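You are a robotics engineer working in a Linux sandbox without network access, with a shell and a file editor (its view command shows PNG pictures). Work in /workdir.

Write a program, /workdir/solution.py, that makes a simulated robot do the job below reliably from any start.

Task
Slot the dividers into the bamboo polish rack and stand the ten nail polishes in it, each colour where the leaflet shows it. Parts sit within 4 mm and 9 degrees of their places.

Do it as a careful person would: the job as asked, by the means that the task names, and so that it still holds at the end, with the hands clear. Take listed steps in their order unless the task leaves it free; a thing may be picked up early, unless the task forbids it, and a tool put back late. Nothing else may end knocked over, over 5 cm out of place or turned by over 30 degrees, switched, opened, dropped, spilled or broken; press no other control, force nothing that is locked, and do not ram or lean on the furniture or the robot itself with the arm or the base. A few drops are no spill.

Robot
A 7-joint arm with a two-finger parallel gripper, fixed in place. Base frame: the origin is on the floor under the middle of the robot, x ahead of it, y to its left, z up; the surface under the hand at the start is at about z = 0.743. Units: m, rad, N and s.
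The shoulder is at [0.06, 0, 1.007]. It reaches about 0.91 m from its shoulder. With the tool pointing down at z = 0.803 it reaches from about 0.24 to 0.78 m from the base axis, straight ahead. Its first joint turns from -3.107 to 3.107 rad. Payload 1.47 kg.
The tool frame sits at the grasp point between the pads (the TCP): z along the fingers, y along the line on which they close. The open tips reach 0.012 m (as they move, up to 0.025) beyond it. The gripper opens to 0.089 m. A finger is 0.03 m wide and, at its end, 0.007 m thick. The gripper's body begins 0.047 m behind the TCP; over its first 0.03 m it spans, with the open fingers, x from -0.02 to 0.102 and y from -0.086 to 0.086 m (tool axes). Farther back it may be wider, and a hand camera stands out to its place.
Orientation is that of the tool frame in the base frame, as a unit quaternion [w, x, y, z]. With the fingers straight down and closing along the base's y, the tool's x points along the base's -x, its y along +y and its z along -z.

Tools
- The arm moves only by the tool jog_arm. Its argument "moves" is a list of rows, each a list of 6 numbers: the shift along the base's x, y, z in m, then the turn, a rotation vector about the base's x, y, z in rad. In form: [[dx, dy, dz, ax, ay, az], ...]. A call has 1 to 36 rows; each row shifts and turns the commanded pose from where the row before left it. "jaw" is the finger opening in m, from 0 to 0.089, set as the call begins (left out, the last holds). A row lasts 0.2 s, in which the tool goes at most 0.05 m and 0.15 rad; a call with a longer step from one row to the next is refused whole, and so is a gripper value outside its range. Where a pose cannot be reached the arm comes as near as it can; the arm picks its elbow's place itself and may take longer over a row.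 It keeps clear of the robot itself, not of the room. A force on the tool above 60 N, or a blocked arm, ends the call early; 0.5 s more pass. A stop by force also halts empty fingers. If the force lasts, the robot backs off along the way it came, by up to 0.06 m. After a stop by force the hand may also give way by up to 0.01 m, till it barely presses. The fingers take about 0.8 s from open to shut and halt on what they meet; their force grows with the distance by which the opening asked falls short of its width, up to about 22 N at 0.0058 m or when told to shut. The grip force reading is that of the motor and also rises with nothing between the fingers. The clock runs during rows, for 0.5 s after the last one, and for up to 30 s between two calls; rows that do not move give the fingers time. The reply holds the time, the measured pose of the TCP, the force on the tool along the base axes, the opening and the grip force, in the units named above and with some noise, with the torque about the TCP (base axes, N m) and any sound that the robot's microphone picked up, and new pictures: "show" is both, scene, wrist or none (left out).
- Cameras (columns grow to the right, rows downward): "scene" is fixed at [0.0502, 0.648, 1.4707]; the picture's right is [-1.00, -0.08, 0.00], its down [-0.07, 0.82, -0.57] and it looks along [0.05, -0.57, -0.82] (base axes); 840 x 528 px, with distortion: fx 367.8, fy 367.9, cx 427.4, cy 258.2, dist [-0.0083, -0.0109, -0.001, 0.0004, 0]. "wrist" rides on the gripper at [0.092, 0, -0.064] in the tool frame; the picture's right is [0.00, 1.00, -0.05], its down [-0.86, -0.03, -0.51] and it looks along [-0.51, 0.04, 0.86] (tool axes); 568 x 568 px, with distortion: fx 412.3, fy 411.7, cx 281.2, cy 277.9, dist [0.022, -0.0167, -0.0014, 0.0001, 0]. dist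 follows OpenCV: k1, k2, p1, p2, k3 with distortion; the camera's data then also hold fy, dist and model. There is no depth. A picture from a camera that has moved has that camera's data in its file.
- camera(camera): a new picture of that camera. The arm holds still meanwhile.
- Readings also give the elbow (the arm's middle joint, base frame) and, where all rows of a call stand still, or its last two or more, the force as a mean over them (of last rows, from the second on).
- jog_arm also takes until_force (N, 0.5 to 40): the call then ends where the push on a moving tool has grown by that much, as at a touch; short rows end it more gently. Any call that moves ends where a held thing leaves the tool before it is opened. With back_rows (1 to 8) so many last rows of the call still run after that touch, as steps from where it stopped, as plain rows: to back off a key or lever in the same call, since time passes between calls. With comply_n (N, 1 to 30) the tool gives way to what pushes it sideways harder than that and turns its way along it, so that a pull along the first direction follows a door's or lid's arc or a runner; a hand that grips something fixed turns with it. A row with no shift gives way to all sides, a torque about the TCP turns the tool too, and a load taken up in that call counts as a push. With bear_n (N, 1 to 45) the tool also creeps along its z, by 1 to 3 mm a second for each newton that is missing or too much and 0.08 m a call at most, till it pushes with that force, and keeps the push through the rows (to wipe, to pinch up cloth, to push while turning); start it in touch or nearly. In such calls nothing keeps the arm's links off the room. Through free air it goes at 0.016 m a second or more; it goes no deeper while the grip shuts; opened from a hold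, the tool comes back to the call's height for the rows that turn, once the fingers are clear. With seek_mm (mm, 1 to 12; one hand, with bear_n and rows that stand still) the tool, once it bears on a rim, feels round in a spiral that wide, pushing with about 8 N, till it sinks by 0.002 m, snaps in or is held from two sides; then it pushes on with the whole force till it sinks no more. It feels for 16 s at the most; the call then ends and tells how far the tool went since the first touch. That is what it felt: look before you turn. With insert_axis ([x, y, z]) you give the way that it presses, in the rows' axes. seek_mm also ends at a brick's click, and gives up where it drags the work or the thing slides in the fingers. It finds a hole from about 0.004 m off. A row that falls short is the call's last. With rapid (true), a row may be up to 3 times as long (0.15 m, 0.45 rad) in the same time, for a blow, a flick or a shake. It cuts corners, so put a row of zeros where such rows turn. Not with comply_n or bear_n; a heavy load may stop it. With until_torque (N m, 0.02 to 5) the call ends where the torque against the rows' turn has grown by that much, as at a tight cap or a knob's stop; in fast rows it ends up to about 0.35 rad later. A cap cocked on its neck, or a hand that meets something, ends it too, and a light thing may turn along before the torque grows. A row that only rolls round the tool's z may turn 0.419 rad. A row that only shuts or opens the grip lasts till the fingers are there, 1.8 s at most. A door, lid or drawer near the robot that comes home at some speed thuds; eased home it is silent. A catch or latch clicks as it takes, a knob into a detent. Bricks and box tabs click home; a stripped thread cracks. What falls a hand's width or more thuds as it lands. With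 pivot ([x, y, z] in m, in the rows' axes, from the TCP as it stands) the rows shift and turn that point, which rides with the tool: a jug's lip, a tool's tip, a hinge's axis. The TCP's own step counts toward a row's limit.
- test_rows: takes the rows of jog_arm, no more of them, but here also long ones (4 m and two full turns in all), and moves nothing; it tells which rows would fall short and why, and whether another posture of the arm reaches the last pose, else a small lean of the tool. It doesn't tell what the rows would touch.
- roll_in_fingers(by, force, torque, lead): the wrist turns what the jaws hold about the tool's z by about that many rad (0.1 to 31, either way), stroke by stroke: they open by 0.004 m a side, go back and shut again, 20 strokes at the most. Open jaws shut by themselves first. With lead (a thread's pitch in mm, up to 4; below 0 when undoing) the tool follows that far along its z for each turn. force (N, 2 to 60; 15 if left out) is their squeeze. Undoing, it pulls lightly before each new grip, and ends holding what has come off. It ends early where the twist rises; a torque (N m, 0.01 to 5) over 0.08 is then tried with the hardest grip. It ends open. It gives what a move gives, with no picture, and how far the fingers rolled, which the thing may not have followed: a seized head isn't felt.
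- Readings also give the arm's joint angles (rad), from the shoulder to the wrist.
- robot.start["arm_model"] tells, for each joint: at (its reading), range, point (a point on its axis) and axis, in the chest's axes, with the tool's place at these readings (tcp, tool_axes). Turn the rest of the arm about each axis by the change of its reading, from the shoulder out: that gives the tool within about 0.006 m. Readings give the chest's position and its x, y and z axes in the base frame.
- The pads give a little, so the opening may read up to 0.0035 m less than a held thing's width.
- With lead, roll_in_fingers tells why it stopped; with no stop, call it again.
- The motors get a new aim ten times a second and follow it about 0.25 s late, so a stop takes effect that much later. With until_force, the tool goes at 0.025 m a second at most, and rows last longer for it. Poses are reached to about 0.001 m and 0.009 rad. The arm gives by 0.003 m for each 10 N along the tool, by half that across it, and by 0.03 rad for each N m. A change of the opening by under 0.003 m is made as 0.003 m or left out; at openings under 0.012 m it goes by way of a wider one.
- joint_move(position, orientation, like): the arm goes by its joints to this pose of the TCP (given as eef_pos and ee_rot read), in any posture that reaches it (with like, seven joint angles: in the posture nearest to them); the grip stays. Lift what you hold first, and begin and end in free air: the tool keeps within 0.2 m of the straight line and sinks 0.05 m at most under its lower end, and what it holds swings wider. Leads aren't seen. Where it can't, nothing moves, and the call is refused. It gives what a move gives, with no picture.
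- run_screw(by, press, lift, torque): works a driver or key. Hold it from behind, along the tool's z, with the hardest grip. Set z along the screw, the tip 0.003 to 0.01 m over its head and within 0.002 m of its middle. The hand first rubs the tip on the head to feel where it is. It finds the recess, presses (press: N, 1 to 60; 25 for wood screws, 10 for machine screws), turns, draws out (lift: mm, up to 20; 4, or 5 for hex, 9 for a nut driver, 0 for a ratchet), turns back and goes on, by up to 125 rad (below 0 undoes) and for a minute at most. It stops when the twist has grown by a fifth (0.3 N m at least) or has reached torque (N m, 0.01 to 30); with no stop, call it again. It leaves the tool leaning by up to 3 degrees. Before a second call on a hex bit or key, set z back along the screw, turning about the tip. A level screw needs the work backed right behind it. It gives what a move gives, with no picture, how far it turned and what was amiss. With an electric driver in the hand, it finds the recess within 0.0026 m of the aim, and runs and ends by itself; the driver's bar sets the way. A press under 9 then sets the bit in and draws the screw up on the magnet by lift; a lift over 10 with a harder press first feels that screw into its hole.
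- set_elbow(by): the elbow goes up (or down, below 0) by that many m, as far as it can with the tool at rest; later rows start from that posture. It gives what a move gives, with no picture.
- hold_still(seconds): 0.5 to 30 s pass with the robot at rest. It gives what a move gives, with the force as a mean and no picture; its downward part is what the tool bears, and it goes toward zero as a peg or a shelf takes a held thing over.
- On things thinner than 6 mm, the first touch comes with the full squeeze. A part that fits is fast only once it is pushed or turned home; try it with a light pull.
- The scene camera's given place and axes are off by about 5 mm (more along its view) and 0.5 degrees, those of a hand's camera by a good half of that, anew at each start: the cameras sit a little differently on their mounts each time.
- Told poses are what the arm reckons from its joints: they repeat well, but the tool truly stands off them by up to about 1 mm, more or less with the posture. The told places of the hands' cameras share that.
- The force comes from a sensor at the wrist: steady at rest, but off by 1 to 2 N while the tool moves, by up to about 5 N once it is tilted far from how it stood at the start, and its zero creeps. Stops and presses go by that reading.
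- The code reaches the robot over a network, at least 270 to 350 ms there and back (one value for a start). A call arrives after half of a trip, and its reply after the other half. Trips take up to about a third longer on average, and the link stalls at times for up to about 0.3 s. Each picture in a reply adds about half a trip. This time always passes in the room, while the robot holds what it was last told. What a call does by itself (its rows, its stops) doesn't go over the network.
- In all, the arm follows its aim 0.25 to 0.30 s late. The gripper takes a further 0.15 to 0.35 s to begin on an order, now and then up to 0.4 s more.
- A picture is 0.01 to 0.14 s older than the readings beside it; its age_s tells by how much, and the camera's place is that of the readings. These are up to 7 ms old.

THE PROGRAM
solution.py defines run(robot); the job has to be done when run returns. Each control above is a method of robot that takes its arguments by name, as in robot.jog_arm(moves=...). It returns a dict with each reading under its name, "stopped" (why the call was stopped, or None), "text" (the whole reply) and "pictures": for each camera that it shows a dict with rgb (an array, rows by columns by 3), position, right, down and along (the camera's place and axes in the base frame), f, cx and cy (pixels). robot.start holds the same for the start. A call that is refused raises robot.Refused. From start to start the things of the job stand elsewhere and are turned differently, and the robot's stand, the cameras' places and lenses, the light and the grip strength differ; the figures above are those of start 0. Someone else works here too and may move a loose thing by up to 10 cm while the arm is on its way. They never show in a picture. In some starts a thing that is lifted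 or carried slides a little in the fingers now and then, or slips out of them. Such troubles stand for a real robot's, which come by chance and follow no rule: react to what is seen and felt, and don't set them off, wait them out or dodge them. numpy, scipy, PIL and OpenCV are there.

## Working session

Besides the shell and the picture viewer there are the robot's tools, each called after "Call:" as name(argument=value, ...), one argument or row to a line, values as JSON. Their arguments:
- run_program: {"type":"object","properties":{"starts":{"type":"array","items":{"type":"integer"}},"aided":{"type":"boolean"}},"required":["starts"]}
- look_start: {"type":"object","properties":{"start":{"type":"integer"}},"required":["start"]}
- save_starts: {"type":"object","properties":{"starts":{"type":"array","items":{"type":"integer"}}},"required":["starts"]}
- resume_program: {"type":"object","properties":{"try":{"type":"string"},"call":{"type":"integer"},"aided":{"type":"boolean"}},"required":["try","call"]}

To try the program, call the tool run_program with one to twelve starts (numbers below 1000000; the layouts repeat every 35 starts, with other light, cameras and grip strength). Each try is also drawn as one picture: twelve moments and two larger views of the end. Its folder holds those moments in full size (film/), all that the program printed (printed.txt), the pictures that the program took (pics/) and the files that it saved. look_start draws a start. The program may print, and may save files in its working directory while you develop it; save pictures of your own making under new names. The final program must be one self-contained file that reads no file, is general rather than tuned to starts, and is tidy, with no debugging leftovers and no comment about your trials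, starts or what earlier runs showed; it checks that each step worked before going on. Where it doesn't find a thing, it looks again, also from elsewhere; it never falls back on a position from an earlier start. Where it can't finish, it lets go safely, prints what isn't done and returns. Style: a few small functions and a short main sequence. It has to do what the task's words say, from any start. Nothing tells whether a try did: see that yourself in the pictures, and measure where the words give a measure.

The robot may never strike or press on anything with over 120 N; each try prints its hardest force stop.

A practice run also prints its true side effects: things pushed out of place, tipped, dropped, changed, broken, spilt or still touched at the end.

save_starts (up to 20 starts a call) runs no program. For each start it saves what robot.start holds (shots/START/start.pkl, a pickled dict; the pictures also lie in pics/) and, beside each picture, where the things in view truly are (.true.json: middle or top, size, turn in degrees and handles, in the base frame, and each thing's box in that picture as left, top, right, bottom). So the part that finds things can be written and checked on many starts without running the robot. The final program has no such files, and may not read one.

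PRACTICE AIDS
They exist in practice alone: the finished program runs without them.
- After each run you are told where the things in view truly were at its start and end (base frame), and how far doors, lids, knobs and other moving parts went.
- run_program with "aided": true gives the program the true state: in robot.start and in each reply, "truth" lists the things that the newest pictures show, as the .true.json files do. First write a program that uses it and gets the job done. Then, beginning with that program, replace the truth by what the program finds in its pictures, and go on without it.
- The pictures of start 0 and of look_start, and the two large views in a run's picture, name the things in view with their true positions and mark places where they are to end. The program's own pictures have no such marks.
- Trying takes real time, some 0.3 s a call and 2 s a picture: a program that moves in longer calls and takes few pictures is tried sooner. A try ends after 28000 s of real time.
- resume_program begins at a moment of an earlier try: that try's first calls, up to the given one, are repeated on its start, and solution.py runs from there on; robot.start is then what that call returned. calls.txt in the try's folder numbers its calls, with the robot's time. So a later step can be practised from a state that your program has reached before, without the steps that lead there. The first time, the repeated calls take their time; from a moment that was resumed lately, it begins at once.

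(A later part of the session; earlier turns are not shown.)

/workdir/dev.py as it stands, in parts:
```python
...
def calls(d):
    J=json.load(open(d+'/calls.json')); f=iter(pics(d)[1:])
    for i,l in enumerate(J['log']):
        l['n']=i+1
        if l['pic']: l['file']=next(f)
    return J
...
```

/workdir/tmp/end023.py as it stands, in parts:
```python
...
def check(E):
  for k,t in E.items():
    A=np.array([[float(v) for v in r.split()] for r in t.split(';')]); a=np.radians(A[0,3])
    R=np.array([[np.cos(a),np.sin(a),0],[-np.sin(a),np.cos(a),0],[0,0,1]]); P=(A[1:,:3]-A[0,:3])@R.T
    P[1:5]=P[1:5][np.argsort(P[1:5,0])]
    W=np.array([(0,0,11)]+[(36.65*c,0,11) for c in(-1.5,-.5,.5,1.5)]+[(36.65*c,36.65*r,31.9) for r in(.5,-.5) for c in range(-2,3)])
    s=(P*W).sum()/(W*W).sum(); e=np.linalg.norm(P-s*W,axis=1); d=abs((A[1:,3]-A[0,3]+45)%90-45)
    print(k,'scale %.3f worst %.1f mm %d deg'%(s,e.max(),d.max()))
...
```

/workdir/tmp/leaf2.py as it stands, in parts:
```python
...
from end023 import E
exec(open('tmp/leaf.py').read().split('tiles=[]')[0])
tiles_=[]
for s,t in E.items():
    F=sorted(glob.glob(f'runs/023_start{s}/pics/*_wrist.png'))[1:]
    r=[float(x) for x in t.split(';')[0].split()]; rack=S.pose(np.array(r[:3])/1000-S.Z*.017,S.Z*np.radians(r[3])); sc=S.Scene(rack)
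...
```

```bash
cd /workdir && cp solution.py tmp/solution_v6_final.py && cat > tmp/end025.py <<'EOF'
from end023 import check
E={
615:"733 -9 759 -7;732 -9 771 173;713 -6 771 83;791 -16 771 83;674 -2 771 84;752 -11 771 83;658 20 793 174;697 15 793 -7;735 11 793 174;774 6 793 84;813 2 793 -96;653 -20 793 -7;691 -23 793 173;731 -29 793 -97;769 -33 793 174;808 -38 793 -6",
616:"497 428 763 27;497 429 774 -153;545 453 774 -63;481 421 774 117;513 437 774 117;449 404 774 117;425 413 795 -63;458 428 795 -63;490 445 795 -62;521 461 795 117;552 477 795 -153;442 380 795 27;474 397 795 117;506 413 795 -63;538 430 795 27;570 445 795 27",
617:"485 311 749 -153;485 310 760 -153;469 302 760 117;535 336 760 117;436 285 760 117;502 319 760 117;561 328 782 -63;527 311 782 -153;494 294 782 -154;461 276 782 -63;428 260 782 -64;544 361 782 120;510 344 782 117;478 327 782 -153;444 310 782 27;411 293 782 116",
618:"469 325 766 -69;469 325 777 -69;463 342 777 -159;488 275 777 -160;476 308 777 21;450 377 777 21;461 400 798 -69;474 367 798 -159;488 331 798 110;500 297 798 -159;513 263 798 -160;426 387 798 -69;439 353 798 21;453 319 798 22;466 285 798 -69;479 251 798 -160",
619:"579 220 765 54;578 220 776 -126;589 234 776 144;547 177 776 143;610 263 776 -36;568 206 776 -36;522 173 796 143;543 203 796 143;564 230 796 54;585 259 796 -127;607 288 796 -37;551 153 796 -36;571 181 796 -126;591 210 796 -36;613 239 796 54;635 266 796 -125",
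620:"474 310 764 74;474 310 776 -106;479 329 776 164;490 366 776 -16;469 292 776 -16;458 255 776 -16;434 242 798 164;445 279 798 73;455 315 798 163;466 352 798 164;477 389 798 165;471 230 798 74;482 268 798 -16;493 305 798 77;503 342 798 -17;513 378 798 -106",
621:"546 315 754 19;546 315 766 19;601 334 766 -71;565 322 766 -71;492 296 766 -71;528 309 766 -71;467 308 788 -161;504 321 788 109;540 333 788 -71;576 346 788 18;614 359 788 -71;479 272 788 109;516 285 788 -70;553 298 788 -161;589 309 788 107;626 322 788 -162",
622:"567 309 753 -47;568 309 764 133;581 295 764 43;530 351 764 -137;606 267 764 42;555 323 764 43;530 379 786 42;556 350 786 42;582 322 786 -48;607 295 786 -137;634 266 786 132;503 352 786 133;529 325 786 -139;554 297 786 -138;580 269 786 -47;605 240 786 43",
623:"511 -164 753 -91;511 -163 764 89;512 -110 764 -1;511 -181 764 179;511 -146 764 -1;510 -217 764 -1;530 -93 784 179;529 -127 784 -91;529 -164 784 90;528 -198 784 88;526 -234 784 89;496 -93 784 -91;494 -128 784 -90;494 -163 784 89;493 -198 784 -1;493 -234 784 89",
624:"552 -176 750 93;552 -176 761 93;551 -158 761 -177;549 -121 761 -177;553 -195 761 -177;555 -232 761 -177;537 -251 782 -88;535 -214 782 95;534 -178 782 -87;531 -140 782 -86;529 -103 782 2;575 -250 782 -177;572 -213 782 -85;570 -175 782 -87;568 -138 782 93;567 -101 782 93",
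625:"505 296 749 38;505 297 761 -143;520 309 761 128;551 332 761 -52;490 285 761 -52;458 262 761 -52;432 265 783 -142;463 289 783 128;493 312 783 37;523 336 783 127;554 359 783 -52;455 235 783 -143;485 257 783 37;516 282 783 -142;547 305 783 -141;578 328 783 -52",
626:"530 195 759 -54;530 196 770 126;562 152 770 36;520 210 770 -144;541 181 770 36;499 239 770 36;503 264 790 35;524 235 790 -143;544 206 790 -54;565 177 790 35;586 149 790 36;474 244 790 125;495 215 790 -54;515 186 790 125;537 156 790 125;558 128 790 125"}
if __name__=='__main__': check(E)
EOF
python3 tmp/end025.py; sed -e 's/end023/end025/; s/runs\/023/runs\/025/' tmp/leaf.py > tmp/leaf_25.py; sed -e 's/end023/end025/; s/runs\/023/runs\/025/; s/tmp\/leaf.py/tmp\/leaf_25.py/' tmp/leaf2.py > tmp/leaf2_25.py; python3 tmp/leaf2_25.py | cut -c1-30
python3 - <<'EOF'
import re,glob,cv2,numpy as np
rows=[]
for s in range(615,627):
    L=[l.split() for l in open(f'runs/025_start{s}/calls.txt')]
    t=''.join({'joint_move':'J','jog_arm':'g','camera':'C'}[l[3]] for l in L)
    print(s,t.replace('gJgCgCgggggJgCgCggggg','.').replace('JgCJgCJgC','~'))
    F=sorted(glob.glob(f'runs/025_start{s}/pics/*_wrist.png'))[1:]; N=[i+1 for i,c in enumerate(t) if c=='C']
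    def pic(n):
        im=cv2.resize(cv2.imread(F[N.index(n)]),(260,260)); cv2.putText(im,f'{s}:{n}',(5,20),0,0.6,(0,255,255),2); return im
    for m in list(re.finditer(r'(g?J+gC){8,}',t))[1:]:
        a,b=m.start()+1,m.end(); rows.append(np.hstack([pic(n) for n in [n for n in N if n<a][-2:]+[n for n in N if n>a][:1]+[n for n in N if n>=b-1][:3]]))
cv2.imwrite('tmp/m025.jpg',np.vstack(rows))
EOF
```

```text
615 scale 1.068 worst 1.1 mm 1 deg
616 scale 0.982 worst 2.0 mm 1 deg
617 scale 1.021 worst 1.7 mm 3 deg
618 scale 0.999 worst 2.0 mm 1 deg
619 scale 0.968 worst 2.4 mm 1 deg
620 scale 1.052 worst 1.2 mm 3 deg
621 scale 1.058 worst 1.5 mm 2 deg
622 scale 1.035 worst 2.1 mm 2 deg
623 scale 0.964 worst 2.0 mm 1 deg
624 scale 1.012 worst 1.2 mm 2 deg
625 scale 1.056 worst 2.2 mm 1 deg
626 scale 0.973 worst 1.8 mm 1 deg
615 9 best 0.77 slant 0.93 oth
616 13 best 0.85 slant 0.91 ot
617 11 best 0.85 slant 0.89 ot
618 9 best 0.85 slant 0.88 oth
619 9 best 0.85 slant 0.85 oth
620 9 best 0.84 slant 0.84 oth
621 9 best 0.88 slant 0.80 oth
622 9 best 0.84 slant 0.90 oth
623 10 best 0.80 slant 0.69 ot
624 9 best 0.86 slant 0.71 oth
625 11 best 0.84 slant 0.78 ot
626 9 best 0.84 slant 0.83 oth
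615 ~~~~~~~~~JgC.g.....g.........g~JgCg
616 ~~~~~~~~~~JgCJgC...ggJgCgCgggggg~~~~~JgC.ggJgCgCgggggJJJgCgCggggg..........g~JgCg
617 ~~~~~~~~~~...............g~JgCg
618 ~~~~~~~~~JgC...............g~JgCg
619 ~~~~~~~~~JgC...............g~JgCg
620 ~~~~~~~~~JgC.........gJgCgCgggggJgCgggggggJgCgCg~~~~~JgCgJgCgCgggggJgCgggggggJgCgCgggggJgJgCgggggg......g~JgCg
621 ~~~~~~~~~JgCgJgCgCgggggJJgCgCgggggg..gJgCgCgggggJJgJgCgCgggggggJgCgCgggggJJgCgCggggg..........g~JgCg
622 ~~~~~~~~~JgC.g.g......g.ggJgCgCgggggJgCgggggg......g~JgCg
623 ~~~~~~~~~JgCJgC.gJgCgCgggggJgCgCgggCgggCggggg.............g~JgCg
624 ~~~~~~~~~JgC...............g~JgCg
625 ~~~~~~~~~~...............g~JgCg
626 ~~~~~~~~~JgC........ggJgCgCgggggJgCgggggg.ggJgCgCgggggJgCgggggg....gJgCgCgggggJgCgggggggJgCgCgggggJgCgggggg.ggJgCgCgggggJgCgggggg.g~JgCg
```

View /workdir/tmp/leaf.jpg

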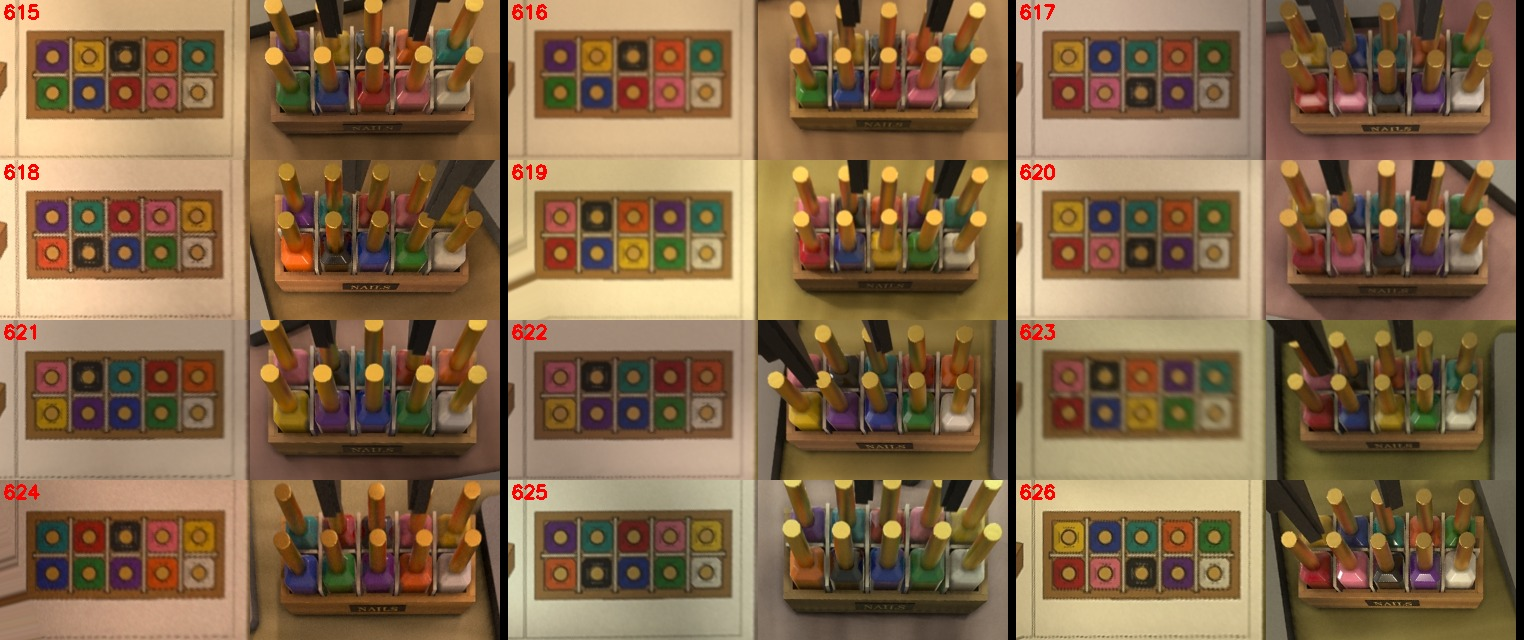

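View /workdir/tmp/m025.jpg

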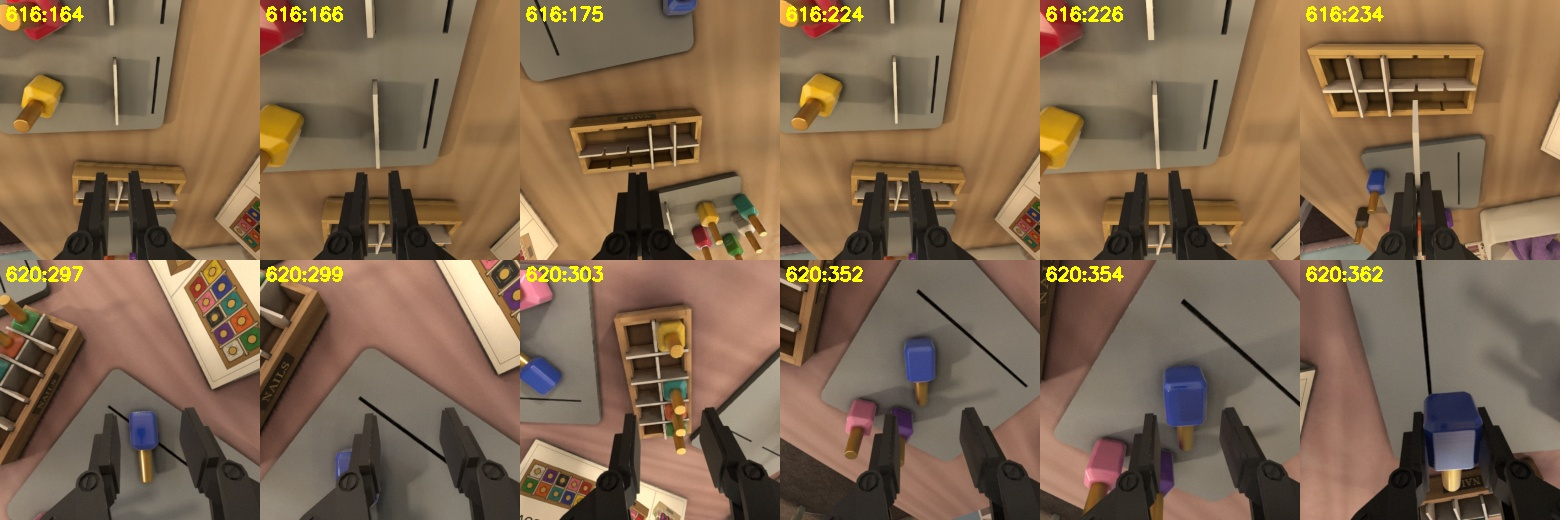

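```bash
cd /workdir && cmp solution.py runs/025_start615/solution.py && echo "identical to the version that ran"; grep -c -i -E "truth|trace|[^_]open\(|debug|imwrite|pickle" solution.py; awk 'length>120' solution.py | wc -l
```

```text
identical to the version that ran
0
0
```

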